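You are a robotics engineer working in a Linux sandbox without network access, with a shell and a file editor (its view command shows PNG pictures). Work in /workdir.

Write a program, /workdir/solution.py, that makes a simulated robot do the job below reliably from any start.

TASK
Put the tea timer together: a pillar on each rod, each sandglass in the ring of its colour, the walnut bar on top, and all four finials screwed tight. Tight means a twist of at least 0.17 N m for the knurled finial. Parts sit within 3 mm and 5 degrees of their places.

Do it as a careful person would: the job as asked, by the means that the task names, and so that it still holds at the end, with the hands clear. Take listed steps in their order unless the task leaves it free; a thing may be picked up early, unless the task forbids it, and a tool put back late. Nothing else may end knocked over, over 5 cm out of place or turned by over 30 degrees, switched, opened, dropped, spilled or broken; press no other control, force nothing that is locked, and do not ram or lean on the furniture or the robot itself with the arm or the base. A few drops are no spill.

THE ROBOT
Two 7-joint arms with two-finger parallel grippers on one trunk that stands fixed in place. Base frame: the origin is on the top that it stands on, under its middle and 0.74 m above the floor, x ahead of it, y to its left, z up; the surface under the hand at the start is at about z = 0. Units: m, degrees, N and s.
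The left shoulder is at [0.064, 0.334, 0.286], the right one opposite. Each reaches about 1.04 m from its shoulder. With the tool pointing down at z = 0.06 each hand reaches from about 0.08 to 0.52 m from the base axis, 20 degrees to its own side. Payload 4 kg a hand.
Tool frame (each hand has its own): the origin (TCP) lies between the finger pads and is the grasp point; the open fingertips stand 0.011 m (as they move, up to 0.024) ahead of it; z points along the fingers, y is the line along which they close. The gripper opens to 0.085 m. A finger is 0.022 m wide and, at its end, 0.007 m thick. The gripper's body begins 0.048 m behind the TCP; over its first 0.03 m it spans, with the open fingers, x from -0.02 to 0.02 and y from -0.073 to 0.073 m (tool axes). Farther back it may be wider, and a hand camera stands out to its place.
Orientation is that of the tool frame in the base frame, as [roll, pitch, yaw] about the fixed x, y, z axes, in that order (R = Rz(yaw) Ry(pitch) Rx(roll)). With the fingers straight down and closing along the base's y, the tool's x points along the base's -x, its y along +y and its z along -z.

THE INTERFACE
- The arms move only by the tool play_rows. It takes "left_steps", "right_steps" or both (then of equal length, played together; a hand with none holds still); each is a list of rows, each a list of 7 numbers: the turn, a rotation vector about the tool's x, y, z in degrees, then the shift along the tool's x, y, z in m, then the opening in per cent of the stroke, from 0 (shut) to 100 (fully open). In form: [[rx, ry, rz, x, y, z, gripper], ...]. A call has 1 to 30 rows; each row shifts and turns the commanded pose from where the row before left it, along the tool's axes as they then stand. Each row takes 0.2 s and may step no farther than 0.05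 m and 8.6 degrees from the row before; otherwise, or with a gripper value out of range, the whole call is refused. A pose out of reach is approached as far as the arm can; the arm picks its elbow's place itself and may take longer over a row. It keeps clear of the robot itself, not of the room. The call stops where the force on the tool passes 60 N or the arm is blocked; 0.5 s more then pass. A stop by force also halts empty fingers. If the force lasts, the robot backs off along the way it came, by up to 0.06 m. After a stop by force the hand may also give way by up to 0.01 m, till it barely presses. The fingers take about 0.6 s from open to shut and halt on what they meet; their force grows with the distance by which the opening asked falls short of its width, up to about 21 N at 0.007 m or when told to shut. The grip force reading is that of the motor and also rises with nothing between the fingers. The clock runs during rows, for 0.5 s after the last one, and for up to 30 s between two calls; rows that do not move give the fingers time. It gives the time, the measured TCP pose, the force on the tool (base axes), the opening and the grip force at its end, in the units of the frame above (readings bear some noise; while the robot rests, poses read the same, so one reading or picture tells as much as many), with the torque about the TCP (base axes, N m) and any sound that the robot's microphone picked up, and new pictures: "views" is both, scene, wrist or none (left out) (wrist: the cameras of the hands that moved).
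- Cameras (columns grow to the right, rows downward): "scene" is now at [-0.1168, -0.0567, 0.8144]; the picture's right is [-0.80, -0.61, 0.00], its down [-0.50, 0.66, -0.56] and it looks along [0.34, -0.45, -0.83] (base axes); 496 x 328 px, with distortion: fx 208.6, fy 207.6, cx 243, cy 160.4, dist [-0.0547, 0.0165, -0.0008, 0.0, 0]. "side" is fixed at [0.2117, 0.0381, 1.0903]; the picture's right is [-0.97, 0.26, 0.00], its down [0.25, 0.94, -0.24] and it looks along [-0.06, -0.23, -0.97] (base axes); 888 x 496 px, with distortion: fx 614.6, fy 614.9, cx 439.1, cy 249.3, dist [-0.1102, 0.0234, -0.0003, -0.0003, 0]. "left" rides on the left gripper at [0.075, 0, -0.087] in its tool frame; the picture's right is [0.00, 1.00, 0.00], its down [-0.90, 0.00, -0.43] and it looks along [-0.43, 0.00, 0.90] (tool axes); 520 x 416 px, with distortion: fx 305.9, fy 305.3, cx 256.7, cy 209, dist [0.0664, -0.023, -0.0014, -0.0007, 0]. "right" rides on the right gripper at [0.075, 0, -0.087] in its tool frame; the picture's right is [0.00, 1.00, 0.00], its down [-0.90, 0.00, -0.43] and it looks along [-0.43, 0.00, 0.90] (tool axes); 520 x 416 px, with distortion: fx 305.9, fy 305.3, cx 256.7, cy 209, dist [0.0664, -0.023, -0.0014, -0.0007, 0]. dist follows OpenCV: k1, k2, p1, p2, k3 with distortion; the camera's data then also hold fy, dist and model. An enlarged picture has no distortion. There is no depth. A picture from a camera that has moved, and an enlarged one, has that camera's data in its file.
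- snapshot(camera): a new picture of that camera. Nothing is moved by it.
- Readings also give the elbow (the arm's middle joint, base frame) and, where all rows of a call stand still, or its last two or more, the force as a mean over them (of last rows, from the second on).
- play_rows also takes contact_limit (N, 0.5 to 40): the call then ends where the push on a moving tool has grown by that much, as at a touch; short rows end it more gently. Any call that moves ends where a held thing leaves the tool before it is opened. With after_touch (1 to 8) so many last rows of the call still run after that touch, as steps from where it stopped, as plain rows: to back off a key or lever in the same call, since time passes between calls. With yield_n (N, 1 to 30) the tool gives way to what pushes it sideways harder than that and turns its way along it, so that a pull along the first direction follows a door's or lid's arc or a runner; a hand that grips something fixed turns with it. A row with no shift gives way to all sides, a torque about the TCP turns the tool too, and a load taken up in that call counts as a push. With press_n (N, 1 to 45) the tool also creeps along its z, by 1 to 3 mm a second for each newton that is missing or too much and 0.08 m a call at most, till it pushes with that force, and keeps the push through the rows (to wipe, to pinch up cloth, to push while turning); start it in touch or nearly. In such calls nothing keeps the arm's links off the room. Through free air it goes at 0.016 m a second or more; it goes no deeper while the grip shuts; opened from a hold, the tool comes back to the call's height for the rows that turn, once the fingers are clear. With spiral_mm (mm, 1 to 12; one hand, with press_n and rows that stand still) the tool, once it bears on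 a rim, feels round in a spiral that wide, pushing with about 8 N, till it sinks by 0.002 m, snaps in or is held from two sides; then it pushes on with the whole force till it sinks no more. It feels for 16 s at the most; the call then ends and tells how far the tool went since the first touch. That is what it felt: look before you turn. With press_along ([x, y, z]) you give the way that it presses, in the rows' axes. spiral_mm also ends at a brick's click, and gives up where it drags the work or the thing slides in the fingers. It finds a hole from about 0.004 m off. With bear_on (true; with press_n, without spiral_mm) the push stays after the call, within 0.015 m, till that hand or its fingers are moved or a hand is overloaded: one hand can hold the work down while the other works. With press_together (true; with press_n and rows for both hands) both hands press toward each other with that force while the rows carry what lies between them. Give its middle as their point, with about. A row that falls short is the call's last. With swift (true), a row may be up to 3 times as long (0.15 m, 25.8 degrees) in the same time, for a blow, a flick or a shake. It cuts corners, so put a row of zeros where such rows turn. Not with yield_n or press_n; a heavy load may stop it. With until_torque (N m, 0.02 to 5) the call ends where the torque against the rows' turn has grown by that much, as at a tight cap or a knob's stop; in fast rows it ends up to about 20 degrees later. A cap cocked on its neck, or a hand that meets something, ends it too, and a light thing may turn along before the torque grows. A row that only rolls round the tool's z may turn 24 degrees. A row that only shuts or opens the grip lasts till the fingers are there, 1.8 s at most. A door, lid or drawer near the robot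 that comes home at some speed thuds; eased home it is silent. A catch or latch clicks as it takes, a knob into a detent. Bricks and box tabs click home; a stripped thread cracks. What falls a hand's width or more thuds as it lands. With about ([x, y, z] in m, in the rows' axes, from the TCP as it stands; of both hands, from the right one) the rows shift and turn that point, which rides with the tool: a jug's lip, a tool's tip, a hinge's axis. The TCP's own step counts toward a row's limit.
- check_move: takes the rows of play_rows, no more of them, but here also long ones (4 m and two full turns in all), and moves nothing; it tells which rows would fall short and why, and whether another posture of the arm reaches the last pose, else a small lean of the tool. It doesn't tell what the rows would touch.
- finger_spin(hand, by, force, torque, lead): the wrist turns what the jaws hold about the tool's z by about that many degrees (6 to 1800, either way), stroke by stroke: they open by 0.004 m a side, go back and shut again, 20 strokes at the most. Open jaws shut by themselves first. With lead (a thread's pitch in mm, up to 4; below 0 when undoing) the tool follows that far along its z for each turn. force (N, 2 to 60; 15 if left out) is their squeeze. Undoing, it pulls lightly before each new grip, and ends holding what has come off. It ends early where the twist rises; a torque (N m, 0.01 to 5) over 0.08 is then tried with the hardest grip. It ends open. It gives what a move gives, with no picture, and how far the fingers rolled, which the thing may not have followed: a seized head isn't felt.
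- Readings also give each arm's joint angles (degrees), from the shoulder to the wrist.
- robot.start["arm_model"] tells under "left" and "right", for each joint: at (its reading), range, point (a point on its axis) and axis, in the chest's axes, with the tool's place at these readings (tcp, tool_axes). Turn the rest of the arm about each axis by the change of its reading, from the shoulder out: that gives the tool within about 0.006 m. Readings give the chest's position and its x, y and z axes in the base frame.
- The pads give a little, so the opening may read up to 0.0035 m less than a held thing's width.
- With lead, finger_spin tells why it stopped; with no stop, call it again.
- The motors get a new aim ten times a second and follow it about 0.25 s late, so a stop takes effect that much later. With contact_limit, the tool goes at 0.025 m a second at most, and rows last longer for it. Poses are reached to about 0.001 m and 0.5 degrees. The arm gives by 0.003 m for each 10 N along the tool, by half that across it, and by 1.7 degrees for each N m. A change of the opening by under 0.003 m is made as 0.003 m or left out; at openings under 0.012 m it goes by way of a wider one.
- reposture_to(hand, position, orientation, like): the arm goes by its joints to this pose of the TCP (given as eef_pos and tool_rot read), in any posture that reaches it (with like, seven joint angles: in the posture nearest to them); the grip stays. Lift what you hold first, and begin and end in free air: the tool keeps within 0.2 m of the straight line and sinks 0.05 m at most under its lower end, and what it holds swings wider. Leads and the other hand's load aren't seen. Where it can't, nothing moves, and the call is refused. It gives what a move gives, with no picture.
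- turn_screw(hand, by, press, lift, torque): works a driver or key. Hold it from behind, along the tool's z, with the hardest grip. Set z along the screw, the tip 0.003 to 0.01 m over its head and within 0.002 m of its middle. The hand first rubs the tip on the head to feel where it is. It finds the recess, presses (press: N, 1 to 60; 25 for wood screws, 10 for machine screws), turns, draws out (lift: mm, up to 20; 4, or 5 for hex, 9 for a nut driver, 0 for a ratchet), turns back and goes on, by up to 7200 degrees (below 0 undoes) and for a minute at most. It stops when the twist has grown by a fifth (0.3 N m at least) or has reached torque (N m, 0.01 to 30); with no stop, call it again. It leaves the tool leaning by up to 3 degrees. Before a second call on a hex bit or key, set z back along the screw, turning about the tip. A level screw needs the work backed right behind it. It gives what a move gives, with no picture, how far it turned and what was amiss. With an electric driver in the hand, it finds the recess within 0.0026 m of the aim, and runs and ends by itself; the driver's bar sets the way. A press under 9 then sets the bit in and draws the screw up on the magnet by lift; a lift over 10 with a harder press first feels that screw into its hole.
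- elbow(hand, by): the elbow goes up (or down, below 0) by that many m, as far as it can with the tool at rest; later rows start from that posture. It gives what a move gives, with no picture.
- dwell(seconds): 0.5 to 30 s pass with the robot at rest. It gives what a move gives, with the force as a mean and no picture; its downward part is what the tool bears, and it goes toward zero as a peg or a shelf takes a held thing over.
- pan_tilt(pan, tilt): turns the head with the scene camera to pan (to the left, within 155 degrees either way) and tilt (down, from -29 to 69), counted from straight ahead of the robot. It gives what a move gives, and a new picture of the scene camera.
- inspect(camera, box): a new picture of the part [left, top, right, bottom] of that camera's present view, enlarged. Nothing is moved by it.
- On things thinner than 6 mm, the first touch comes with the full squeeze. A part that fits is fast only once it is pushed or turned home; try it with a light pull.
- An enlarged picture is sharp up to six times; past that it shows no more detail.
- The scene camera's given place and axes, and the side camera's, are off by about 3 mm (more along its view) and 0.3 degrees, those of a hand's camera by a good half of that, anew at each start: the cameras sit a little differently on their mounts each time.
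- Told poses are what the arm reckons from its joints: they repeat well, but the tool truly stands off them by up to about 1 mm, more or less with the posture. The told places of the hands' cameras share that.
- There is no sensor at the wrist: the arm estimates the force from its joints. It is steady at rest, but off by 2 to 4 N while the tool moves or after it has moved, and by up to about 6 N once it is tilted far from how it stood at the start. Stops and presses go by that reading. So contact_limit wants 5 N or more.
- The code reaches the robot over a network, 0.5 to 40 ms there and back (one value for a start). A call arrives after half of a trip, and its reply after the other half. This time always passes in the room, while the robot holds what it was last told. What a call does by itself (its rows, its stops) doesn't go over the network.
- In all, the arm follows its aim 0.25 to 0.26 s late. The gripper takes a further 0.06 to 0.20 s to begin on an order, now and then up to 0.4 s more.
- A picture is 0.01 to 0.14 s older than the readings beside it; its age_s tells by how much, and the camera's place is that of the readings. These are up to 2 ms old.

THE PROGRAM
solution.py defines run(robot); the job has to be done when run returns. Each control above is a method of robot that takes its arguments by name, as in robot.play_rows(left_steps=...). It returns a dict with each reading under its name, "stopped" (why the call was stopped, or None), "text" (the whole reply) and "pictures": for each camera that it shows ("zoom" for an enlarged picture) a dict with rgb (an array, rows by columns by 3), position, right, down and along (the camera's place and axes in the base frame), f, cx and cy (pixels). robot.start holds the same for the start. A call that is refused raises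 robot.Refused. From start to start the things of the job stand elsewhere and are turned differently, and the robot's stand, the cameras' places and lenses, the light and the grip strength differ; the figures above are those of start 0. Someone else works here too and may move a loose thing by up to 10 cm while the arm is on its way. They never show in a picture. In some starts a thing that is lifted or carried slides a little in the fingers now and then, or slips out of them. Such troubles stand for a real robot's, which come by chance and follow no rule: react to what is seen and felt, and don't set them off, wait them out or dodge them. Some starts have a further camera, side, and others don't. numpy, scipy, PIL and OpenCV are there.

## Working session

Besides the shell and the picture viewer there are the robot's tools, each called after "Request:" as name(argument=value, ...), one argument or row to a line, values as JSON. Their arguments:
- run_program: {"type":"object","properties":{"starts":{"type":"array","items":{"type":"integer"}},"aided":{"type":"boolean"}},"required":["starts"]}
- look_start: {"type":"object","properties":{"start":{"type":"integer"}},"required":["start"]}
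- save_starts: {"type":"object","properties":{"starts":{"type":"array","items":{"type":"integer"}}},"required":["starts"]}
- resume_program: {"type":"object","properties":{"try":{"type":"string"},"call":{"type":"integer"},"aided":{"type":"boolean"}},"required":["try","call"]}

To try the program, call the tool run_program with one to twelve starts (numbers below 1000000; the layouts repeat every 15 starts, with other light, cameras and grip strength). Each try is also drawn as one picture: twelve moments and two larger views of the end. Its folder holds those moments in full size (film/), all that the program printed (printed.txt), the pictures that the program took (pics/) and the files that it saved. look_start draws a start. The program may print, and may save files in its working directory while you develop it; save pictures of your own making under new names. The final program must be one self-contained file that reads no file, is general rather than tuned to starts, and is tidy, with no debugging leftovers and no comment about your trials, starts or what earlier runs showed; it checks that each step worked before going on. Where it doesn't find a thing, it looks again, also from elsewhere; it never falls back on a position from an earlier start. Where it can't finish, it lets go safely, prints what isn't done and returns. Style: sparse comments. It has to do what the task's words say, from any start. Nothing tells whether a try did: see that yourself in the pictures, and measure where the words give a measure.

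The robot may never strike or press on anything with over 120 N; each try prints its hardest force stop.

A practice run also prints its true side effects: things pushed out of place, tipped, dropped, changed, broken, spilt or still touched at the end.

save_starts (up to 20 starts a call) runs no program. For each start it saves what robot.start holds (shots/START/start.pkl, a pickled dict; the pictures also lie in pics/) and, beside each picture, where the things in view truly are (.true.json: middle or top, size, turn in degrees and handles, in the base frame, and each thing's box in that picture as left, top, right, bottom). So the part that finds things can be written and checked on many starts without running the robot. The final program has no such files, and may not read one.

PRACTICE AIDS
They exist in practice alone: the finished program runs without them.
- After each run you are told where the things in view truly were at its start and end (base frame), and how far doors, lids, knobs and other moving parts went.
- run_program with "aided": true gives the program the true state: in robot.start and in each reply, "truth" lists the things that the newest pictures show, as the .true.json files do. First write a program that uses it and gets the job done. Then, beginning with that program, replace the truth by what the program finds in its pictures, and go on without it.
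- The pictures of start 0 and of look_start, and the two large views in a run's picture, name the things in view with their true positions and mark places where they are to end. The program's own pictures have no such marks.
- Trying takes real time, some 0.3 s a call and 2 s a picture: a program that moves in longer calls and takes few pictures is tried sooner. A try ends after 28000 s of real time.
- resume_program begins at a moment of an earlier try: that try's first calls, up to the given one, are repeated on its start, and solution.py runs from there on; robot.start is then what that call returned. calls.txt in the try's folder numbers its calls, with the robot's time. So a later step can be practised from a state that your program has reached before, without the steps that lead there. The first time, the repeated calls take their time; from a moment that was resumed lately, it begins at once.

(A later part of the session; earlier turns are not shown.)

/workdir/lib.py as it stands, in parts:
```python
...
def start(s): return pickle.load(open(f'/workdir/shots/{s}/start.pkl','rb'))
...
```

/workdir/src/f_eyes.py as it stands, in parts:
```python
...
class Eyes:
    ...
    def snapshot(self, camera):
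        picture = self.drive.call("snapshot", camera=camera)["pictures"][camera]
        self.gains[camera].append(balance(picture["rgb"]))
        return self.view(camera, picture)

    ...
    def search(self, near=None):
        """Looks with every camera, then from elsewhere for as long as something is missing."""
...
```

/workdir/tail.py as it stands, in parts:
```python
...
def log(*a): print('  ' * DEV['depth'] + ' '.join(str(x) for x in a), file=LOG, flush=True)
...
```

```bash
cd /workdir && awk '/> screw/{c++} c==1' runs/013_start0/log.txt | head -120 | cut -c1-260 | sed 's/  */ /g' | grep -v "^ *view" | head -95
```

```text
> screw(slot(finial,0.09))
 280 play_rows r 418.9 [0.3167, -0.3723, 0.1843] [-179.7, 0.1, -45.0] F [-0.8, 1.2, -3.2] T 0.01 gap 0.044 
 > approach(right, stop([ 0.316 -0.371 0.154],cost 2.0))
 281 reposture_to r 425.4 [0.3164, -0.3716, 0.2042] [180.0, -0.1, 70.8] F [-0.6, 1.0, -1.9] T -0.05 gap 0.044 [-16.1, 1.7, -6.7, 126.1, 0.2, 52.1, 80.1]
 track base True sc 0.73/0.31 at [ 0.2527 -0.3075 0. ] d [ 0.2 0.2 -0. ] tilt 0.0 yaw -45.08
 284 play_rows r 427.9 [0.3158, -0.3713, 0.1546] [-179.9, 0.0, 70.8] F [0.0, 1.3, -0.9] T 0.06 gap 0.044 {'contact_limit': 12.0} 
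 285 play_rows r 428.6 [0.3159, -0.3713, 0.1549] [180.0, -0.1, 70.8] F [0.0, 1.3, -0.7] T 0.05 gap 0.044 
 286 play_rows r 429.4 [0.3159, -0.3713, 0.1549] [180.0, -0.1, 70.8] F [0.0, 1.2, -0.8] T 0.06 gap 0.044 
 287 finger_spin r 438.2 [0.3153, -0.371, 0.1544] [-179.8, -0.1, -89.3] F [0.2, 0.5, -0.7] T 0.0 gap 0.0379 {'by': 160.0, 'torque': 0.22} ['fingers rolled: 160.0', 'strokes: 2'] [2.7, 7.1, 13.3, 132.6, -2.5, 40.2, -76.8]
 288 play_rows r 440.8 [0.3158, -0.3707, 0.1548] [179.6, -0.1, 71.2] F [0.2, 0.4, -1.6] T -0.07 gap 0.0379 
 289 play_rows r 441.5 [0.3168, -0.3701, 0.1532] [-179.6, 0.1, 71.0] F [0.0, -0.5, -0.7] T 0.06 gap 0.0379 
 290 play_rows r 442.2 [0.3166, -0.3716, 0.1535] [-179.7, 0.1, 71.0] F [0.7, -0.8, -1.2] T 0.05 gap 0.0379 
 291 play_rows r 443.0 [0.3166, -0.3715, 0.1535] [-179.6, 0.1, 71.0] F [0.5, -0.9, -1.2] T 0.04 gap 0.0379 
 292 play_rows r 443.7 [0.316, -0.3707, 0.1536] [-179.7, 0.1, 71.0] F [1.2, -0.8, -1.6] T 0.01 gap 0.0379 
 293 finger_spin r 452.5 [0.3156, -0.3721, 0.154] [179.9, 0.0, -89.2] F [1.4, 0.7, -2.1] T 0.09 gap 0.0379 {'by': 160.0, 'torque': 0.22} ['fingers rolled: 160.0', 'strokes: 2'] [-32.6, 9.2, -25.7, 131.2, 6.1, 40.8, -86.6]
 294 play_rows r 455.1 [0.3157, -0.3722, 0.1545] [-179.8, -0.2, 70.9] F [1.2, 0.4, -1.6] T -0.1 gap 0.0379 
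 295 play_rows r 455.8 [0.3164, -0.3715, 0.1533] [-179.8, -0.2, 70.9] F [0.8, -0.2, -1.4] T -0.04 gap 0.0379 
 296 finger_spin r 464.6 [0.3155, -0.3713, 0.1527] [180.0, 0.0, -89.2] F [0.4, 0.8, -1.9] T 0.12 gap 0.0379 {'by': 160.0, 'torque': 0.22} ['fingers rolled: 160.0', 'strokes: 2'] [-30.4, 9.0, -23.4, 131.5, 5.5, 40.3, -86.1]
 297 play_rows r 467.3 [0.3157, -0.3711, 0.1531] [-179.9, -0.2, 71.0] F [-0.4, -0.2, -2.5] T 0.1 gap 0.0379 
 298 play_rows r 468.0 [0.3156, -0.371, 0.1531] [-179.8, 0.0, 71.0] F [-0.2, -0.6, -2.1] T 0.11 gap 0.0379 
 299 play_rows r 468.7 [0.317, -0.3715, 0.1532] [-179.8, 0.0, 71.0] F [-0.8, -0.7, -1.9] T 0.07 gap 0.0379 
 300 play_rows r 469.4 [0.3169, -0.3715, 0.1532] [-179.8, 0.0, 71.0] F [-0.6, -0.7, -1.9] T 0.07 gap 0.0379 
 301 play_rows r 470.1 [0.3156, -0.3713, 0.1526] [-179.8, 0.0, 70.9] F [0.7, -1.2, -2.0] T 0.07 gap 0.0379 
 302 finger_spin r 478.9 [0.3154, -0.3717, 0.1522] [179.9, 0.2, -89.2] F [0.4, 1.3, -0.4] T 0.06 gap 0.0379 {'by': 160.0, 'torque': 0.22} ['fingers rolled: 160.0', 'strokes: 2'] [-33.0, 9.5, -26.0, 131.4, 6.1, 40.3, -86.5]
 303 play_rows r 481.7 [0.3162, -0.3711, 0.1517] [-179.9, 0.0, 71.3] F [0.9, 0.5, -1.9] T 0.1 gap 0.0379 
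 304 play_rows r 482.4 [0.3161, -0.371, 0.152] [-179.9, 0.1, 71.1] F [0.2, 0.1, -2.6] T 0.08 gap 0.0379 
 305 finger_spin r 491.2 [0.3149, -0.3719, 0.1518] [-179.9, 0.1, -89.2] F [-0.2, 1.1, -1.9] T 0.08 gap 0.0379 {'by': 160.0, 'torque': 0.22} ['fingers rolled: 160.0', 'strokes: 2'] [-33.0, 9.4, -26.1, 131.7, 6.2, 40.0, -86.8]
 306 play_rows r 493.8 [0.3152, -0.3715, 0.1518] [179.8, -0.1, 71.1] F [0.2, -0.5, -0.9] T 0.0 gap 0.0379 
 307 play_rows r 494.5 [0.3163, -0.3711, 0.1518] [-179.8, 0.4, 71.0] F [-0.4, 0.2, -0.3] T 0.07 gap 0.0379 
 308 finger_spin r 503.3 [0.3148, -0.3721, 0.1523] [180.0, 0.0, -89.0] F [1.5, 0.1, -0.9] T -0.02 gap 0.0379 {'by': 160.0, 'torque': 0.22} ['fingers rolled: 160.0', 'strokes: 2'] [-31.2, 9.1, -24.1, 131.7, 5.8, 40.1, -86.1]
 309 play_rows r 505.9 [0.3147, -0.3721, 0.152] [180.0, 0.4, 70.9] F [0.0, 0.5, -2.0] T 0.08 gap 0.0379 
 310 play_rows r 506.6 [0.3166, -0.3709, 0.1507] [-180.0, 0.5, 70.6] F [-0.1, 0.0, -1.6] T 0.1 gap 0.0379 
 311 play_rows r 507.3 [0.3165, -0.3706, 0.152] [-180.0, 0.5, 70.6] F [-0.1, 0.3, -2.3] T 0.03 gap 0.0379 
 312 play_rows r 508.0 [0.3157, -0.3712, 0.1509] [-180.0, 0.5, 70.6] F [0.1, 0.6, -1.9] T 0.05 gap 0.0379 
 313 play_rows r 508.7 [0.3162, -0.3713, 0.1514] [-180.0, 0.5, 70.6] F [0.1, 0.2, -1.5] T -0.06 gap 0.0379 
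 314 finger_spin r 517.5 [0.3156, -0.3712, 0.1508] [179.8, -0.2, -89.3] F [-1.3, 0.1, -0.7] T 0.08 gap 0.0384 {'by': 160.0, 'torque': 0.22} ['fingers rolled: 160.0', 'strokes: 2'] [-29.5, 9.4, -22.8, 131.6, 5.9, 40.0, -86.9]
 315 play_rows r 520.1 [0.3161, -0.3709, 0.1511] [179.9, 0.0, 71.0] F [0.0, 1.1, -1.5] T 0.05 gap 0.0379 
 316 play_rows r 520.8 [0.3159, -0.3708, 0.151] [180.0, 0.1, 70.7] F [0.1, 0.6, -1.5] T 0.06 gap 0.0379 
 317 play_rows r 521.5 [0.3165, -0.3716, 0.1521] [179.9, 0.1, 70.7] F [0.3, 0.9, -1.5] T 0.11 gap 0.0379 
 318 play_rows r 522.2 [0.3164, -0.3716, 0.1508] [180.0, 0.1, 70.7] F [0.3, 0.5, -1.2] T 0.14 gap 0.0379 
 319 finger_spin r 531.1 [0.3159, -0.3711, 0.1506] [-179.9, -0.1, -89.0] F [0.6, 0.2, -2.0] T 0.1 gap 0.0379 {'by': 160.0, 'torque': 0.22} ['fingers rolled: 160.0', 'strokes: 2'] [-32.3, 9.5, -25.8, 131.8, 6.5, 39.7, -87.2]
 320 play_rows r 533.8 [0.316, -0.3716, 0.1508] [-180.0, -0.1, 71.1] F [0.5, 1.0, -0.4] T 0.02 gap 0.0379 
 321 play_rows r 534.5 [0.3163, -0.3711, 0.1507] [180.0, -0.1, 70.9] F [0.7, 0.9, -0.1] T -0.01 gap 0.0379 
 322 finger_spin r 543.3 [0.315, -0.3719, 0.1505] [-180.0, 0.2, -89.4] F [0.4, 1.0, -0.9] T -0.04 gap 0.0379 {'by': 160.0, 'torque': 0.22} ['fingers rolled: 160.0', 'strokes: 2'] [-29.6, 9.2, -22.1, 131.9, 5.1, 39.6, -85.6]
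 323 play_rows r 546.1 [0.3154, -0.3722, 0.1503] [-180.0, -0.3, 71.0] F [1.7, 0.5, -3.0] T 0.0 gap 0.0379 
 324 play_rows r 546.8 [0.3161, -0.3714, 0.1502] [180.0, -0.2, 70.8] F [1.6, 0.1, -2.9] T 0.01 gap 0.0379 
 325 finger_spin r 555.7 [0.3155, -0.3718, 0.1493] [180.0, 0.1, -89.3] F [0.1, 0.9, -2.0] T -0.06 gap 0.0379 {'by': 160.0, 'torque': 0.22} ['fingers rolled: 160.0', 'strokes: 2'] [-31.2, 9.6, -24.2, 131.9, 6.1, 39.5, -86.7]
 326 play_rows r 558.2 [0.3154, -0.3719, 0.1496] [179.9, -0.1, 71.0] F [0.7, 1.6, -1.4] T 0.09 gap 0.0379 
 327 play_rows r 558.9 [0.3159, -0.3716, 0.1493] [180.0, -0.1, 70.9] F [0.7, 1.4, -0.9] T 0.04 gap 0.0379 
 328 play_rows r 559.6 [0.3166, -0.3709, 0.1505] [179.9, -0.1, 70.9] F [0.1, 0.8, -1.0] T -0.02 gap 0.0379 
 329 play_rows r 560.3 [0.3168, -0.3707, 0.1492] [180.0, -0.1, 70.9] F [0.1, 1.0, -1.0] T -0.04 gap 0.0379 
 330 play_rows r 561.0 [0.316, -0.3717, 0.1503] [179.9, -0.1, 70.9] F [-0.2, 1.3, -1.3] T -0.1 gap 0.0379 
 331 finger_spin r 569.6 [0.3159, -0.3712, 0.1498] [-180.0, -0.1, -89.2] F [1.7, 1.1, -2.4] T 0.01 gap 0.0379 {'by': 160.0, 'torque': 0.22} ['fingers rolled: 160.0', 'strokes: 2'] [-29.5, 9.4, -22.6, 131.9, 5.8, 39.6, -86.5]
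 332 play_rows r 572.1 [0.3164, -0.3707, 0.1497] [-180.0, -0.1, 71.1] F [0.1, 0.4, -0.7] T -0.05 gap 0.0379 
 333 play_rows r 572.9 [0.3161, -0.3713, 0.1489] [180.0, -0.1, 70.7] F [-0.2, 0.6, -0.3] T -0.06 gap 0.0379 
 334 finger_spin r 581.7 [0.315, -0.3718, 0.1488] [-179.9, 0.0, -89.0] F [0.7, 0.0, -0.5] T 0.07 gap 0.0379 {'by': 160.0, 'torque': 0.22} ['fingers rolled: 160.0', 'strokes: 2'] [-30.6, 9.5, -23.5, 132.1, 6.0, 39.2, -86.4]
 335 play_rows r 584.2 [0.3159, -0.372, 0.1485] [-180.0, 0.1, 71.0] F [0.1, 1.2, -1.4] T 0.15 gap 0.0379 
 336 play_rows r 585.0 [0.3168, -0.3713, 0.1485] [-180.0, 0.1, 70.8] F [-0.3, 0.7, -1.6] T 0.09 gap 0.0379 
 337 play_rows r 585.6 [0.3159, -0.3718, 0.1496] [179.9, 0.1, 70.8] F [-0.5, 0.6, -1.8] T 0.11 gap 0.0379 
 338 play_rows r 586.4 [0.3162, -0.3715, 0.1492] [-180.0, 0.1, 70.8] F [-1.0, 0.4, -1.6] T 0.1 gap 0.0379 
 339 finger_spin r 595.3 [0.3156, -0.3717, 0.1487] [-180.0, 0.0, -89.3] F [0.4, -0.3, -1.2] T 0.05 gap 0.0379 {'by': 160.0, 'torque': 0.22} ['fingers rolled: 160.0', 'strokes: 2'] [-28.8, 9.5, -21.6, 132.0, 5.5, 39.3, -86.1]
 340 play_rows r 597.9 [0.3154, -0.3722, 0.1488] [179.7, -0.1, 71.1] F [0.1, 1.1, -1.4] T -0.02 gap 0.0379 
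 341 play_rows r 598.6 [0.3163, -0.3707, 0.1476] [179.8, 0.0, 70.8] F [0.1, 1.0, -1.4] T -0.04 gap 0.0379 
 342 play_rows r 599.3 [0.3154, -0.3715, 0.149] [179.8, 0.0, 70.8] F [0.8, 1.8, -1.6] T -0.1 gap 0.0379 
 343 play_rows r 600.0 [0.3168, -0.3715, 0.1488] [179.8, 0.0, 70.8] F [0.4, 1.4, -1.7] T -0.14 gap 0.0379 
 344 play_rows r 600.7 [0.3164, -0.3707, 0.1488] [179.8, 0.0, 70.8] F [0.9, 1.2, -1.5] T -0.15 gap 0.0379 
 345 finger_spin r 621.5 [0.3157, -0.3721, 0.1477] [-179.9, -0.3, -99.5] F [-1.0, -0.4, -1.1] T 0.01 gap 0.0384 {'by': 160.0, 'torque': 0.22} ['fingers rolled: 160.0', 'strokes: 4'] [-17.8, 8.8, -9.6, 132.5, 2.8, 38.8, -93.4]
 346 play_rows r 624.4 [0.316, -0.3721, 0.1476] [179.7, 0.2, 71.0] F [-0.3, 1.0, -1.6] T 0.0 gap 0.0384 
 347 play_rows r 625.1 [0.3166, -0.3712, 0.1488] [179.9, -0.4, 70.8] F [-0.2, 0.2, -1.4] T 0.04 gap 0.0384 
 348 finger_spin r 636.8 [0.3155, -0.3722, 0.148] [-179.8, 0.2, -89.2] F [0.5, -1.0, -2.0] T 0.05 gap 0.0379 {'by': 160.0, 'torque': 0.22} ['fingers rolled: 160.0', 'strokes: 2'] [-18.2, 8.6, -9.2, 132.6, 1.8, 38.7, -81.6]
 349 play_rows r 639.5 [0.3159, -0.3725, 0.1483] [179.8, -0.4, 70.8] F [-0.3, -0.1, -1.5] T -0.1 gap 0.0379 
 350 play_rows r 640.2 [0.3162, -0.3713, 0.1495] [-179.9, 0.1, 70.7] F [-0.8, -0.4, -1.9] T -0.12 gap 0.0379 
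 351 finger_spin r 650.9 [0.3154, -0.3717, 0.1483] [-180.0, -0.1, -89.1] F [0.1, -1.0, -1.3] T 0.14 gap 0.0379 {'by': 160.0, 'torque': 0.22} ['fingers rolled: 160.0', 'strokes: 2'] [-23.7, 9.1, -16.0, 132.2, 4.0, 39.1, -84.3]
 352 play_rows r 653.5 [0.3153, -0.3721, 0.1482] [-179.9, 0.2, 70.9] F [1.0, -0.3, -2.0] T 0.06 gap 0.0379 
 353 play_rows r 654.2 [0.3166, -0.3714, 0.1493] [-179.9, 0.3, 70.6] F [0.8, -1.0, -2.1] T 0.05 gap 0.0379 
 354 finger_spin r 665.8 [0.3156, -0.3723, 0.1484] [179.9, 0.1, -89.4] F [0.4, 0.0, -2.3] T 0.04 gap 0.0379 {'by': 160.0, 'torque': 0.22} ['fingers rolled: 160.0', 'strokes: 2'] [-17.7, 8.8, -8.9, 132.3, 2.0, 39.2, -82.1]
 355 play_rows r 668.4 [0.3156, -0.3715, 0.1492] [-180.0, -0.2, 71.2] F [-0.2, -0.1, -0.5] T -0.03 gap 0.0379 
 356 play_rows r 669.1 [0.3168, -0.3711, 0.1488] [-179.9, -0.2, 70.9] F [-0.3, -0.7, -0.9] T -0.11 gap 0.0379 
 357 play_rows r 669.8 [0.3168, -0.3711, 0.1488] [-179.9, -0.2, 70.9] F [-0.4, -0.6, -0.9] T -0.11 gap 0.0379 
 358 play_rows r 670.5 [0.3153, -0.3709, 0.1488] [-179.9, -0.2, 70.9] F [-0.1, -0.7, -0.8] T -0.01 gap 0.0379 
 359 play_rows r 671.2 [0.316, -0.3719, 0.1486] [-179.9, -0.2, 70.8] F [-0.3, -0.4, -1.5] T -0.02 gap 0.0379 
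 360 finger_spin r 681.9 [0.3148, -0.372, 0.1485] [-179.9, 0.0, -89.1] F [-0.5, 0.5, -2.0] T -0.01 gap 0.0379 {'by': 160.0, 'torque': 0.22} ['fingers rolled: 160.0', 'strokes: 2'] [-24.0, 8.9, -16.1, 132.3, 4.0, 39.0, -84.0]
 361 play_rows r 684.5 [0.3152, -0.3724, 0.1485] [179.6, -0.2, 70.7] F [-0.3, 0.2, -1.3] T -0.02 gap 0.0379 
 362 play_rows r 685.2 [0.3163, -0.3711, 0.1485] [-180.0, 0.3, 70.6] F [-0.4, 0.2, -1.9] T -0.04 gap 0.0379 
 363 finger_spin r 697.9 [0.3151, -0.372, 0.148] [-179.8, 0.1, -89.2] F [0.5, -0.2, -2.3] T 0.07 gap 0.0379 {'by': 160.0, 'torque': 0.22} ['fingers rolled: 160.0', 'strokes: 2'] [-14.1, 8.4, -4.9, 132.7, 1.0, 38.7, -80.7]
 364 play_rows r 700.6 [0.3148, -0.372, 0.1483] [179.9, -0.2, 70.9] F [-0.9, 1.3, -0.3] T 0.08 gap 0.0379 
 365 play_rows r 701.3 [0.3158, -0.3714, 0.1493] [-179.8, 0.2, 70.8] F [-1.3, 0.8, -0.7] T 0.09 gap 0.0379 
 366 play_rows r 702.0 [0.3159, -0.3713, 0.1493] [-179.9, 0.2, 70.8] F [-1.1, 0.7, -0.6] T 0.08 gap 0.0379 
 367 finger_spin r 712.7 [0.3149, -0.3717, 0.148] [179.7, -0.4, -89.3] F [-0.4, 0.6, -2.7] T 0.05 gap 0.0379 {'by': 160.0, 'torque': 0.22} ['fingers rolled: 160.0', 'strokes: 2'] [-22.7, 9.2, -15.3, 132.2, 4.4, 39.3, -85.1]
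< screw raised Trouble('a finial does not get tight')
EVENT Trouble a finial does not get tight
> recover(a finial does not get tight)
 > let_go()
 368 play_rows l 713.4 [0.3866, -0.0599, 0.3045] [-179.8, -0.1, -50.0] F [-0.8, -0.1, -0.3] T -0.07 gap 0.0463 
 369 play_rows r 714.1 [0.3149, -0.3717, 0.148] [179.7, -0.4, -89.3] F [-0.5, 0.6, -2.7] T 0.04 gap 0.0379 
```

```bash
cd /workdir && cat > fs.py <<'EOF'
import re,sys
for d in sys.argv[1:]:
    print(d); t0=0; out=''
    for l in open(f'runs/{d}/log.txt'):
        m=re.match(r'\s*(\d+) (\w+) (\w) ([\d.]+) \[(.*?)\]',l)
        if '> screw' in l: print(out); out=l.strip()[2:]+' '
        if not m: continue
        t=float(m[4])
        if m[2]=='finger_spin':
            r=re.search(r'rolled: ([-\d.]+)',l); s=re.search(r'strokes: (\d+)',l); tq=re.search(r"'torque': ([\d.]+)",l); by=re.search(r"'by': ([\d.]+)",l)
            st=re.search(r"stopped[^']*",l)
            out+=f"{m[3]}{float(r[1]):.0f}/{s[1]}/{t-t0:.0f}s"+(f"[{tq[1]} {st[0][-22:]}]" if st else '')+' '
        t0=t
    print(out)
EOF
python3 fs.py 013_start0 013_start2 013_start9
```

```text
013_start0

screw(slot(finial,0.09)) r160/2/9s r160/2/9s r160/2/9s r160/2/9s r160/2/9s r160/2/9s r160/2/9s r160/2/9s r160/2/9s r160/2/9s r160/2/9s r160/2/9s r160/2/9s r160/4/21s r160/2/12s r160/2/11s r160/2/12s r160/2/11s r160/2/13s r160/2/11s 
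screw(slot(finial,0.09)) r160/2/11s r160/2/13s r160/2/11s r160/2/12s r160/2/13s r160/2/12s r160/2/13s r160/2/10s r160/2/11s r160/2/10s r160/2/11s r160/2/11s r160/2/12s r160/2/11s r160/2/12s r160/2/11s r160/2/12s r160/2/11s r160/2/13s r160/2/11s 
screw(slot(finial,0.09)) r28/2/13s[0.22 o the torque asked for] r160/2/10s r160/3/20s r160/2/11s r160/2/11s r160/2/11s r160/2/11s r160/2/10s r160/2/11s r160/2/10s r160/2/11s r160/2/9s r160/2/11s r160/2/9s r160/2/10s r160/2/11s r160/2/10s r160/2/11s r160/2/11s r160/2/10s r160/2/10s 
screw(slot(finial,0.09)) r160/2/10s r160/3/18s r160/3/21s r160/2/12s r160/3/20s r160/3/17s r160/2/12s r160/2/12s r160/2/12s r160/2/11s r160/2/11s r160/2/12s r160/2/11s r76/2/17s[0.22 o the torque asked for] r160/2/11s r160/2/10s r160/2/10s r160/2/11s r160/2/11s r160/2/9s r160/2/9s r160/2/11s r160/2/12s r160/2/11s r160/2/10s r160/2/11s r160/2/10s r160/2/11s r160/2/9s r160/2/11s r160/2/11s r160/2/11s r160/2/12s r160/2/10s 
013_start2

screw(slot(finial,0.09)) r160/2/9s r160/2/9s r160/2/9s r160/2/9s r160/2/9s r160/2/9s r160/2/9s r160/2/9s r160/2/9s r160/2/9s r160/2/9s r160/2/9s r160/2/9s r66/3/16s[0.22 o the torque asked for] r160/2/11s r160/2/11s r160/2/11s r160/2/11s r160/2/9s r160/2/11s r160/2/10s r160/2/10s r160/2/12s r160/2/10s r160/2/10s r160/4/21s r160/2/12s r28/2/13s[0.28 o the torque asked for] 
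screw(slot(finial,0.03)) r140/2/8s r140/2/8s r140/2/8s r140/2/8s r140/2/8s r140/2/8s r140/2/8s r140/2/8s r140/2/8s r140/2/8s r140/2/8s r140/2/8s r140/2/8s r140/2/8s r140/2/8s r140/2/10s r140/3/18s r140/3/22s r140/3/20s r140/3/17s r12/2/13s[0.22 o the torque asked for] r140/2/11s r140/2/11s r140/2/10s r140/2/10s r140/3/19s r140/2/10s r140/2/10s r140/2/12s r140/2/10s r140/2/10s r140/3/17s r140/3/16s r140/3/19s r140/2/10s r140/2/10s r28/2/13s[0.28 o the torque asked for] 
screw(slot(finial,-0.03)) l140/2/8s l140/2/8s l140/2/8s l140/2/8s l140/2/8s l140/2/8s l140/2/8s l140/2/8s l140/2/8s l140/2/8s l140/2/8s l140/2/8s l140/2/8s l140/2/8s l140/2/8s l140/2/8s l2/2/12s[0.22 o the torque asked for] l140/2/10s l140/2/10s l140/2/11s l140/2/10s l140/3/18s l140/2/10s l140/2/10s l140/2/10s l140/2/10s l140/3/20s l140/2/10s l140/2/10s l140/2/10s l140/3/21s l140/2/10s l34/2/14s[0.28 o the torque asked for] 
screw(slot(finial,-0.09)) l140/2/8s l140/2/15s l140/2/15s l140/2/15s l140/2/15s l140/2/15s l140/2/15s l140/2/16s l140/2/15s l140/2/15s l140/2/15s l140/2/15s l140/2/15s l140/2/15s l140/2/15s l68/3/22s[0.22 o the torque asked for] l140/2/18s l140/4/26s l140/2/18s l140/2/18s l140/2/18s l140/2/18s l140/2/18s l140/2/18s l140/2/18s l140/2/18s l140/2/18s l140/2/18s l140/2/18s l140/2/18s l140/2/18s l140/4/26s l140/2/18s l140/2/18s l140/2/18s l140/2/18s l140/2/18s l140/4/26s l140/2/18s 
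screw(slot(finial,-0.09)) l15/2/13s[0.22 o the torque asked for] l130/2/9s l130/2/17s l130/2/17s l130/2/9s l130/2/17s l130/2/17s l130/2/17s l130/2/12s l130/2/18s l130/2/17s l130/2/12s l130/2/10s l130/2/17s l130/2/17s l130/2/17s l130/2/11s l130/2/11s l130/2/17s l130/2/17s l130/2/11s l130/2/18s l130/2/17s l130/2/18s l130/2/10s 
013_start9

screw(slot(finial,-0.09)) l160/2/9s l160/2/9s l160/2/15s l160/2/15s l160/2/9s l160/2/9s l160/2/16s l160/2/15s l160/2/15s l160/2/15s l160/2/15s l160/2/15s l160/2/15s l79/3/21s[0.22 o the torque asked for] l1/2/12s[0.28 o the torque asked for] 
screw(slot(finial,0.03)) l160/2/9s l160/2/16s l160/2/16s l160/2/16s l160/2/9s l160/2/15s l160/2/15s l160/2/15s l160/2/9s l160/2/16s l160/2/16s l160/2/16s l160/2/15s l72/3/14s[0.22 o the torque asked for] l9/3/20s[0.28 o the torque asked for] 
screw(slot(finial,-0.03)) l150/2/9s l150/2/15s l150/2/9s l150/2/15s l150/2/15s l150/2/9s l150/2/9s l150/2/15s l150/2/15s l150/2/9s l150/2/15s l150/2/15s l150/2/15s l150/2/8s l69/3/22s[0.22 o the torque asked for] l150/2/9s l150/2/18s l2/2/11s[0.28 o the torque asked for] 
```

```bash
cd /workdir && grep -n "finger_spin" runs/00[2-9]*/log.txt runs/010*/log.txt 2>/dev/null | cut -c1-230 | head -30; grep -n "finger_spin" runs/00[2-9]*/printed.txt runs/010*/printed.txt | cut -c1-250 | head -30; grep -h "gripper_force" -r runs/013_start0/calls.txt | head -2; head -c 600 runs/013_start0/calls.txt
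```

```text
runs/007_start1/log.txt:210:213 finger_spin l 334.8 [0.1608, -0.025, 0.1528] [-179.1, 0.3, 54.3] F [0.1, 0.3, -1.5] T 0.31 gap 0.0379 {'by': 1800, 'torque': 0.22} ['fingers rolled: 950.0', 'strokes: 6']
runs/007_start1/log.txt:233:236 finger_spin l 424.1 [0.16, -0.085, 0.1517] [179.7, -0.7, 70.4] F [0.3, -0.2, -0.4] T 0.18 gap 0.0379 {'by': 1800, 'torque': 0.22} ['fingers rolled: 920.0', 'strokes: 6']
runs/007_start1/log.txt:256:259 finger_spin l 512.1 [0.1596, 0.0964, 0.1518] [-179.8, 0.4, 129.6] F [0.3, -0.6, 0.2] T 0.17 gap 0.0376 {'by': 1800, 'torque': 0.22} ['fingers rolled: 890.0', 'strokes: 6']
1 0.1 s snapshot
2 5.4 s snapshot
3 5.4 s inspect
4 5.4 s inspect
5 5.4 s inspect
6 5.4 s inspect
7 5.5 s inspect
8 5.5 s inspect
9 5.5 s inspect
10 5.5 s inspect
11 5.5 s inspect
12 5.7 s snapshot
13 5.8 s snapshot
14 18.9 s reposture_to
15 19.6 s play_rows
16 19.6 s snapshot
17 24.5 s play_rows
18 24.5 s snapshot
19 29.3 s play_rows
20 29.3 s snapshot
21 32.2 s reposture_to
22 45.2 s reposture_to
23 45.9 s play_rows
24 45.9 s snapshot
25 50.8 s play_rows
26 50.8 s snapshot
27 55.6 s play_rows
28 55.6 s snapshot
29 58.0 s play_rows
30 59.1 s reposture_to
31 62.1 s reposture_to
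32 65.0 s repos
```

```bash
cd /workdir && sed -n '340,346p' runs/013_start0/calls.txt; cat > solution.py <<'EOF'
import numpy as np
L=open('log.txt','w')
def log(*a): print(*a,file=L,flush=True)
def run(robot):
    def fin():
        r=robot.snapshot(camera='right'); T=r['truth']; T=T['things'] if isinstance(T,dict) else T
        f=[t for t in T if 'finial' in t['name'] and t['centre'][2]>0.1]; b=[t for t in T if 'timer base' in t['name']]
        if not hasattr(fin,'x'): fin.x=1; log(f,b)
        return (f[0]['yaw'],f[0]['centre']) if f else None, b[0]['yaw'] if b else None
    def show(tag,r): log(tag,r['time_s'],r['right_eef_pos'],r['right_tool_rot'][2],'F',r['right_ft_force'],'T',r['right_torque'][2],'gap',r['right_finger_gap'],'gf',r['right_gripper_force'],(r['stopped'] or '')[-40:],r.get('fingers rolled',''),fin())
    def rows(rs,**k): return robot.play_rows(right_steps=rs,**k)
    show('start',robot.start)
    show('shut',rows([[0,0,0,0,0,0,0]]))
    for i in range(20): show(f'turn{i}',rows([[0,0,8,0,0,0.00002,0]]))
    show('open',rows([[0,0,0,0,0,0,45]]))
    show('back',rows([[0,0,-160/7,0,0,0,45]]*7))
    show('shut',rows([[0,0,0,0,0,0,0]]))
    for i in range(4): show(f'fast{i}',rows([[0,0,20,0,0,0,0]]*2))
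    show('open',rows([[0,0,0,0,0,0,45]]))
    show('back',rows([[0,0,-160/7,0,0,0,45]]*7))
    y0=robot.start['right_tool_rot'][2]
    for tq in (0.12,0.17,0.19,0.21):
        r=robot.finger_spin(hand='right',by=40,torque=tq,force=60); show(f'spin{tq}',r)
        d=(y0-r['right_tool_rot'][2]+60)%360-60; n=int(abs(d)/22)+1
        rows([[0,0,-d/n,0,0,0,45]]*n)
    for tq in (0.12,0.16,0.2):
        rows([[0,0,0,0,0,0,0]]); r=rows([[0,0,5,0,0,0,0]]*10,until_torque=tq); show(f'until{tq}',r)
        r=rows([[0,0,0,0,0,0,45]]); d=(y0-r['right_tool_rot'][2]+60)%360-60; n=int(abs(d)/22)+1
        rows([[0,0,-d/n,0,0,0,45]]*n)
    show('shut',rows([[0,0,0,0,0,0,0]]))
    for i in range(10): show(f'undo{i}',rows([[0,0,-4,0,0,0,0]]))
    rows([[0,0,0,0,0,0,45]])
EOF
```

```text
340 597.9 s play_rows
341 598.6 s play_rows
342 599.3 s play_rows
343 600.0 s play_rows
344 600.7 s play_rows
345 621.5 s finger_spin
346 624.4 s play_rows
```

Request:
resume_program(
  try="013_start0",
  call=344,
  aided=true,
)

```text
start 0: the program ran to its end; ended at 715 s after 111 calls; force stops 0; side effects: none; picture: runs/014_start0/film.png
truly, at the start (base frame, m): brass pillar middle [0.069, -0.222, 0.055], turned -41.0 degrees; brass pillar middle [0.108, -0.178, 0.055], turned -41.0 degrees; brass pillar middle [0.146, -0.135, 0.055], turned -41.0 degrees; brass pillar middle [0.184, -0.091, 0.055], turned -41.0 degrees; green sandglass middle [0.135, -0.03, 0.048], turned -67.0 degrees; yellow sandglass middle [-0.08, -0.229, 0.048], turned -60.0 degrees; red sandglass middle [0.03, -0.125, 0.048], turned -44.0 degrees; walnut top bar middle [0.482, -0.443, 0.021], turned -53.0 degrees; knurled finial middle [0.33, -0.534, 0.013], turned -64.0 degrees;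 knurled finial middle [0.437, -0.581, 0.013], turned -29.0 degrees; knurled finial middle [0.266, -0.465, 0.013], turned -46.0 degrees; knurled finial middle [0.306, -0.594, 0.013], turned -58.0 degrees; bar rest middle [0.482, -0.443, 0.007], turned -53.0 degrees; marble timer base middle [0.251, -0.308, 0.067], turned -45.0 degrees
truly, at the end (base frame, m): brass pillar middle [0.272, -0.329, 0.067], turned -176.0 degrees; brass pillar middle [0.23, -0.287, 0.067], turned -146.0 degrees; brass pillar middle [0.187, -0.245, 0.067], turned 34.0 degrees; brass pillar middle [0.315, -0.372, 0.067], turned -116.0 degrees; green sandglass middle [0.208, -0.266, 0.065], turned -36.0 degrees; yellow sandglass middle [0.251, -0.309, 0.065], turned 30.0 degrees; red sandglass middle [0.292, -0.351, 0.065], turned -134.0 degrees; walnut top bar middle [0.251, -0.308, 0.116], turned -45.0 degrees; knurled finial middle [0.33, -0.534, 0.013], turned -64.0 degrees; knurled finial middle [0.437, -0.581, 0.013], turned -29.0 degrees; knurled finial middle [0.266, -0.465, 0.013], turned -46.0 degrees; knurled finial middle [0.314, -0.372, 0.135], turned -58.0 degrees; marble timer base middle [0.251, -0.308, 0.067], turned -45.0 degrees; bar rest middle [0.482, -0.443, 0.007], turned -53.0 degrees; pillar holder middle [0.127, -0.157, 0.016], turned -41.0 degrees
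```

```bash
cd /workdir && cut -c1-200 runs/014_start0/log.txt | sed 's/the //g' | awk 'NR==1{print substr($0,1,200);next}{print}'
```

```text
[{'name': 'knurled finial', 'centre': [0.315, -0.372, 0.136], 'size': [0.025, 0.025, 0.026], 'yaw': 27.0, 'tilt': 0, 'foot_top_z': [0.123, 0.149]}] [{'name': 'marble timer base', 'centre': [0.251, -0.
start 600.7 [0.3162, -0.3706, 0.1487] 70.8 F [0.9, 1.2, -1.5] T -0.15 gap 0.0379 gf 0.2   ((27.0, [0.315, -0.372, 0.136]), -45.0)
shut 601.8 [0.3157, -0.3706, 0.1487] 70.8 F [-0.8, 1.8, -1.0] T -0.12 gap 0.0248 gf 21.3   ((27.0, [0.315, -0.372, 0.136]), -45.0)
turn0 602.5 [0.3159, -0.3707, 0.1487] 63.0 F [-2.7, 2.8, -1.6] T -0.04 gap 0.0248 gf 20.5   ((20.0, [0.315, -0.372, 0.136]), -45.0)
turn1 603.2 [0.316, -0.3708, 0.1486] 55.2 F [-2.2, 1.8, -0.4] T -0.07 gap 0.0248 gf 20.9   ((12.0, [0.315, -0.372, 0.136]), -45.0)
turn2 604.0 [0.3161, -0.3709, 0.1486] 47.0 F [-0.2, -0.5, -1.5] T -0.11 gap 0.0248 gf 20.7   ((4.0, [0.315, -0.372, 0.136]), -45.0)
turn3 604.7 [0.3162, -0.371, 0.1486] 39.0 F [0.1, -0.3, -2.6] T -0.03 gap 0.0248 gf 20.8   ((-4.0, [0.315, -0.372, 0.136]), -45.0)
turn4 605.4 [0.3163, -0.3711, 0.1486] 30.9 F [1.0, -0.2, -1.0] T -0.04 gap 0.0248 gf 21.1   ((-13.0, [0.315, -0.372, 0.136]), -45.0)
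turn5 606.1 [0.3166, -0.3711, 0.1486] 22.8 F [0.6, -0.7, -1.6] T 0.01 gap 0.0248 gf 20.9   ((-21.0, [0.315, -0.372, 0.136]), -45.0)
turn6 606.9 [0.3167, -0.3713, 0.1485] 14.8 F [0.7, 0.0, -1.2] T 0.1 gap 0.0248 gf 21.1   ((-29.0, [0.315, -0.372, 0.136]), -45.0)
turn7 607.6 [0.3168, -0.3714, 0.1485] 7.1 F [0.6, -1.7, -1.6] T 0.06 gap 0.0248 gf 20.9   ((-36.0, [0.315, -0.372, 0.136]), -45.0)
turn8 608.3 [0.3168, -0.3716, 0.1485] -1.0 F [-0.1, -0.1, -0.1] T 0.0 gap 0.0248 gf 20.9   ((-44.0, [0.315, -0.372, 0.136]), -45.0)
turn9 609.0 [0.3164, -0.3716, 0.1484] -8.8 F [-0.1, -0.6, -0.9] T 0.2 gap 0.0248 gf 20.7   ((-48.0, [0.315, -0.372, 0.135]), -45.0)
turn10 609.7 [0.3163, -0.3719, 0.1484] -17.1 F [0.2, -1.2, 0.0] T 0.35 gap 0.0248 gf 20.9   ((-51.0, [0.315, -0.372, 0.135]), -45.0)
turn11 610.5 [0.3165, -0.372, 0.1484] -25.0 F [0.8, -2.6, -1.8] T 0.12 gap 0.0248 gf 20.5   ((-52.0, [0.315, -0.372, 0.135]), -45.0)
turn12 611.2 [0.3161, -0.3719, 0.1482] -33.1 F [-1.0, -3.0, -1.0] T 0.1 gap 0.0248 gf 20.6   ((-53.0, [0.315, -0.372, 0.135]), -45.0)
turn13 611.9 [0.3162, -0.372, 0.1481] -41.0 F [1.0, -4.0, -1.0] T 0.09 gap 0.0248 gf 20.5   ((-54.0, [0.315, -0.372, 0.135]), -45.0)
turn14 612.7 [0.3158, -0.3716, 0.1483] -49.1 F [-3.1, -1.3, 0.1] T 0.19 gap 0.0248 gf 21.0   ((-54.0, [0.315, -0.372, 0.135]), -45.0)
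turn15 613.5 [0.3156, -0.3717, 0.1483] -57.0 F [-1.2, -1.6, -0.9] T 0.08 gap 0.0248 gf 20.7   ((-54.0, [0.315, -0.372, 0.135]), -45.0)
turn16 614.3 [0.3155, -0.3714, 0.1485] -65.2 F [-1.6, -1.6, -1.3] T -0.09 gap 0.0248 gf 20.4   ((-54.0, [0.315, -0.372, 0.135]), -45.0)
turn17 615.0 [0.3156, -0.3714, 0.1484] -73.2 F [-2.5, -0.5, 0.1] T 0.07 gap 0.0248 gf 20.6   ((-54.0, [0.315, -0.372, 0.135]), -45.0)
turn18 615.7 [0.3155, -0.3714, 0.1484] -81.0 F [-1.9, -1.3, -1.0] T 0.01 gap 0.0248 gf 20.8   ((-54.0, [0.315, -0.372, 0.135]), -45.0)
turn19 616.4 [0.3154, -0.3707, 0.1479] -89.1 F [-1.6, 1.9, -1.4] T 0.1 gap 0.0248 gf 20.4   ((-54.0, [0.315, -0.372, 0.135]), -45.0)
open 617.3 [0.316, -0.3707, 0.1481] -89.1 F [-0.4, 0.4, -1.8] T -0.01 gap 0.0379 gf 0.1   ((-54.0, [0.315, -0.372, 0.135]), -45.0)
back 620.0 [0.3161, -0.3705, 0.1479] 71.0 F [-0.5, 0.8, -0.9] T -0.07 gap 0.0379 gf 0.0   ((-54.0, [0.315, -0.372, 0.135]), -45.0)
shut 621.1 [0.3155, -0.3709, 0.1483] 70.9 F [-2.6, 1.4, -0.2] T 0.11 gap 0.0248 gf 20.8   ((-54.0, [0.315, -0.372, 0.135]), -45.0)
fast0 622.8 [0.3163, -0.3712, 0.1475] 30.9 F [2.3, -1.4, -2.8] T -0.07 gap 0.0248 gf 20.2   ((-57.0, [0.315, -0.372, 0.135]), -45.0)
fast1 623.8 [0.3159, -0.3714, 0.1482] -9.0 F [1.2, -3.4, -2.2] T 0.23 gap 0.0248 gf 20.3   ((-57.0, [0.315, -0.372, 0.135]), -45.0)
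fast2 624.9 [0.3155, -0.3714, 0.149] -49.2 F [-1.3, -2.5, -1.1] T 0.08 gap 0.0248 gf 21.1   ((-57.0, [0.315, -0.372, 0.135]), -45.0)
fast3 626.7 [0.3155, -0.371, 0.1491] -89.0 F [-2.8, -1.9, 2.3] T 0.1 gap 0.0248 gf 21.0   ((-57.0, [0.315, -0.372, 0.135]), -45.0)
open 628.1 [0.3155, -0.371, 0.1491] -89.0 F [-0.1, 0.3, -0.7] T 0.09 gap 0.0379 gf 0.1   ((-57.0, [0.315, -0.372, 0.135]), -45.0)
back 630.7 [0.3163, -0.3714, 0.1482] 70.9 F [-0.5, 0.4, -1.6] T 0.08 gap 0.0379 gf 0.1   ((-57.0, [0.315, -0.372, 0.135]), -45.0)
spin0.12 643.3 [0.3155, -0.3716, 0.1481] 67.3 F [0.3, 0.6, -1.9] T 0.11 gap 0.0379 gf 0.1 t wrist rose to torque asked for 2.0 ((-57.0, [0.315, -0.372, 0.135]), -45.0)
spin0.17 657.6 [0.3156, -0.3714, 0.1476] 55.9 F [1.0, 0.1, -1.8] T -0.02 gap 0.0379 gf 0.0 t wrist rose to torque asked for 12.0 ((-57.0, [0.315, -0.372, 0.135]), -45.0)
spin0.19 674.2 [0.3159, -0.3709, 0.1477] 50.1 F [-1.7, 0.1, -3.6] T -0.11 gap 0.0379 gf 0.1  40.0 ((-57.0, [0.314, -0.372, 0.135]), -45.0)
spin0.21 690.8 [0.3163, -0.3713, 0.1477] 31.5 F [-0.1, -0.3, -2.1] T -0.02 gap 0.0384 gf 0.1  40.0 ((-57.0, [0.314, -0.372, 0.135]), -45.0)
until0.12 693.5 [0.3157, -0.3706, 0.1476] 68.4 F [-2.3, 0.9, -1.4] T -0.14 gap 0.0248 gf 19.8 e commanded pose is now measured one  ((-57.0, [0.314, -0.372, 0.135]), -45.0)
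until0.16 697.2 [0.3158, -0.3706, 0.1475] 67.5 F [-0.2, 0.3, -1.1] T 0.03 gap 0.0248 gf 20.4 e commanded pose is now measured one  ((-57.0, [0.314, -0.372, 0.135]), -45.0)
until0.2 702.8 [0.3161, -0.3714, 0.1472] 21.0 F [2.5, -1.5, -2.6] T 0.24 gap 0.0248 gf 20.7   ((-59.0, [0.314, -0.372, 0.135]), -45.0)
shut 706.0 [0.3156, -0.3707, 0.1478] 70.5 F [-1.2, 0.8, -0.1] T -0.02 gap 0.0248 gf 21.1   ((-59.0, [0.314, -0.372, 0.135]), -45.0)
undo0 706.7 [0.3155, -0.3706, 0.1478] 74.2 F [-0.9, 1.8, -1.5] T -0.14 gap 0.0248 gf 20.5   ((-59.0, [0.314, -0.372, 0.135]), -45.0)
undo1 707.4 [0.3154, -0.3708, 0.1478] 78.2 F [-0.9, 1.2, -1.0] T -0.1 gap 0.0248 gf 21.0   ((-59.0, [0.314, -0.372, 0.135]), -45.0)
undo2 708.1 [0.3154, -0.3705, 0.1479] 82.2 F [-0.9, 1.7, -1.7] T -0.03 gap 0.0248 gf 20.7   ((-59.0, [0.314, -0.372, 0.135]), -45.0)
undo3 708.9 [0.3151, -0.3711, 0.1479] 86.4 F [-2.0, 2.7, -1.0] T 0.07 gap 0.0248 gf 20.0   ((-59.0, [0.314, -0.372, 0.135]), -45.0)
undo4 709.7 [0.3152, -0.3706, 0.1479] 90.4 F [-3.3, 2.1, -1.8] T 0.02 gap 0.0248 gf 20.4   ((-59.0, [0.314, -0.372, 0.135]), -45.0)
undo5 710.4 [0.3151, -0.3711, 0.1479] 94.4 F [-3.8, 2.1, -1.5] T -0.08 gap 0.0248 gf 20.0   ((-59.0, [0.314, -0.372, 0.135]), -45.0)
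undo6 711.1 [0.315, -0.3706, 0.1479] 98.3 F [-3.7, 0.4, -1.8] T -0.09 gap 0.0248 gf 20.9   ((-59.0, [0.314, -0.372, 0.135]), -45.0)
undo7 711.9 [0.3151, -0.3713, 0.1479] 102.4 F [-2.9, 0.1, -2.1] T -0.25 gap 0.0248 gf 20.5   ((-58.0, [0.314, -0.372, 0.135]), -45.0)
undo8 712.7 [0.3148, -0.3709, 0.1479] 106.6 F [-5.2, 1.5, -1.1] T -0.11 gap 0.0248 gf 20.2   ((-58.0, [0.314, -0.372, 0.135]), -45.0)
undo9 713.4 [0.3149, -0.3711, 0.1479] 110.0 F [-3.0, -0.3, -1.2] T -0.08 gap 0.0248 gf 21.3   ((-58.0, [0.314, -0.372, 0.135]), -45.0)
```

```bash
cd /workdir && ls runs/008_start1 runs/009_start1 runs/010_start1 runs/006_start8; for d in 008 009 010; do echo == $d; cut -c1-260 runs/${d}_start1/printed.txt | head -24;  cut -c1-260 runs/${d}_start1/log.txt 2>/dev/null| head -30; done; grep -l "gripper_force\| gf " -r runs/*/*.txt
```

```text
runs/006_start8:
calls.txt
film.png
printed.txt
solution.py

runs/008_start1:
calls.txt
film.png
printed.txt
solution.py

runs/009_start1:
calls.txt
film.png
printed.txt
solution.py

runs/010_start1:
calls.txt
film.png
printed.txt
probe.pkl
solution.py
== 008
ce: 0.2
left_joint angles: [24.7, 52.7, -85.7, 112.1, 54.8, 73.1, 175.6]
left_elbow: [0.3652, 0.2021, 0.546]
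right_eef_pos: [0.4, -0.1334, 0.3115]
right_tool_rot: [-180.0, 0.0, 34.3]
right_ft_force: [-0.7, -0.9, 0.2]
right_mean force: [-0.71, -0.9, 0.17]
right_torque: [0.21, -0.09, -0.04]
right_finger_gap: 0.0468
right_gripper_force: 0.0
right_joint angles: [29.3, 12.0, -0.7, 92.0, 0.1, 75.9, 4.4]
right_elbow: [0.139, -0.292, 0.697]
chest position: [0.0001, -0.0, 0.2857]
chest axes: [[1.0, 0.0, 0.0], [0.0, 1.0, 0.0], [0.0, 0.0, 1.0]]
head pan, tilt: [0.8, 71.0]
fingers rolled: 950.0
strokes: 6
{'stopped': None, 'time_s': 334.8, 'chest position': [0.0001, -0.0, 0.2857], 'chest axes': [[1.0, 0.0, 0.0], [0.0, 1.0, 0.0], [0.0, 0.0, 1.0]], 'head pan, tilt': [0.8, 71.0], 'fingers rolled': 950.0, 'strokes': 6}
[([-0.023, -0.102, 0.013], -72.0, [0.0, 0.026]), ([0.01, -0.25, 0.013], -108.0, [0.0, 0.026]), ([0.169, -0.198, 0.013], -84.0, [0.0, 0.026]), ([0.16, -0.025, 0.139], 2.0, [0.126, 0.152]), ([0.16, 0.005, 0.067], -90.0, [0.0, 0.134])]
spin t 406.7 [0.1611, -0.0244, 0.15] [-179.5, -0.2, 54.3] F [-1.0, -1.2, -1.0] gap 0.0379 0.1 q [25.3, 52.4, -85.1, 112.4, 55.2, 72.9, 175.1] stop None ['fingers rolled: 900.0', 'strokes: 6']
T [0.2, -0.12, 0.16]
[([-0.023, -0.102, 0.013], -72.0, [0.0, 0.026]), ([0.01, -0.25, 0.013], -108.0, [0.0, 0.026]), ([0.169, -0.198, 0.013], -84.0, [0.0, 0.026]), ([0.16, -0.025, 0.136], -179.0, [0.123, 0.149]), ([0.16, 0.005, 0.067], -90.0, [0.0, 0.134])]
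spin t 444.9 [0.1613, -0.0248, 0.1491] [179.5, -0.3, 168.7] F [-0.5, 0.0, -0.8] gap 0.0376 0.0 q [34.4, 32.5, -56.6, 112.7, 33.6, 53.7, 83.2] stop the twist at the wrist rose to the torque asked for ['fingers rolled: 296.0', 'strokes: 4', 'stopped: the twist a
T [0.07, -0.1, 0.07]
== 009
0.06 403.8 ['fingers rolled: 720.0', 'strokes: 5'] [([0.16, -0.025, 0.137], 1.0), ([0.16, 0.005, 0.067], -90.0)]
0.06 458.0 ['fingers rolled: 450.0', 'strokes: 5', 'stopped: the twist at the wrist rose to the torque asked for'] [([0.16, -0.025, 0.136], -113.0), ([0.16, 0.005, 0.067], -90.0)]
0.1 469.7 ['fingers rolled: 0.0', 'strokes: 2', 'stopped: the twist at the wrist rose to the torque asked for'] [([0.16, -0.025, 0.136], -115.0), ([0.16, 0.005, 0.067], -90.0)]
0.14 480.8 ['fingers rolled: 2.0', 'strokes: 2', 'stopped: the twist at the wrist rose to the torque asked for'] [([0.16, -0.025, 0.136], -119.0), ([0.16, 0.005, 0.067], -90.0)]
0.18 491.9 ['fingers rolled: 2.0', 'strokes: 2', 'stopped: the twist at the wrist rose to the torque asked for'] [([0.16, -0.025, 0.136], -121.0), ([0.16, 0.005, 0.067], -90.0)]
0.22 503.2 ['fingers rolled: 0.0', 'strokes: 2', 'stopped: the twist at the wrist rose to the torque asked for'] [([0.16, -0.025, 0.136], -121.0), ([0.16, 0.005, 0.067], -90.0)]
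0.26 514.5 ['fingers rolled: 2.0', 'strokes: 2', 'stopped: the twist at the wrist rose to the torque asked for'] [([0.16, -0.025, 0.135], -123.0), ([0.16, 0.005, 0.067], -90.0)]
0.3 525.8 ['fingers rolled: 1.0', 'strokes: 2', 'stopped: the twist at the wrist rose to the torque asked for'] [([0.16, -0.025, 0.135], -130.0), ([0.16, 0.005, 0.067], -90.0)]
0.35 552.2 ['fingers rolled: 101.0', 'strokes: 4', 'stopped: the twist at the wrist rose to the torque asked for'] [([0.16, -0.025, 0.135], -132.0), ([0.16, 0.005, 0.067], -90.0)]
0.4 566.2 ['fingers rolled: 29.0', 'strokes: 2', 'stopped: the twist at the wrist rose to the torque asked for'] [([0.16, -0.025, 0.135], -132.0), ([0.16, 0.005, 0.067], -90.0)]
0.5 602.9 ['fingers rolled: 140.0', 'strokes: 5', 'stopped: the twist at the wrist rose to the torque asked for'] [([0.16, -0.025, 0.135], -133.0), ([0.16, 0.005, 0.067], -90.0)]
0.7 641.6 ['fingers rolled: 200.0', 'strokes: 5'] [([0.16, -0.025, 0.135], -135.0), ([0.16, 0.005, 0.067], -90.0)]
== 010
blocked (-0.02, -0.16, 0.24) the right arm has nowhere to make way
blocked (0.14, 0.15, 0.24) the right arm has no clear way
blocked (-0.02, 0.16, 0.24) the left arm has nowhere to make way
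blocked (0.24, -0.05, 0.24) the right arm has no clear way
220
runs/003_start1/printed.txt
runs/008_start1/printed.txt
runs/014_start0/log.txt
```

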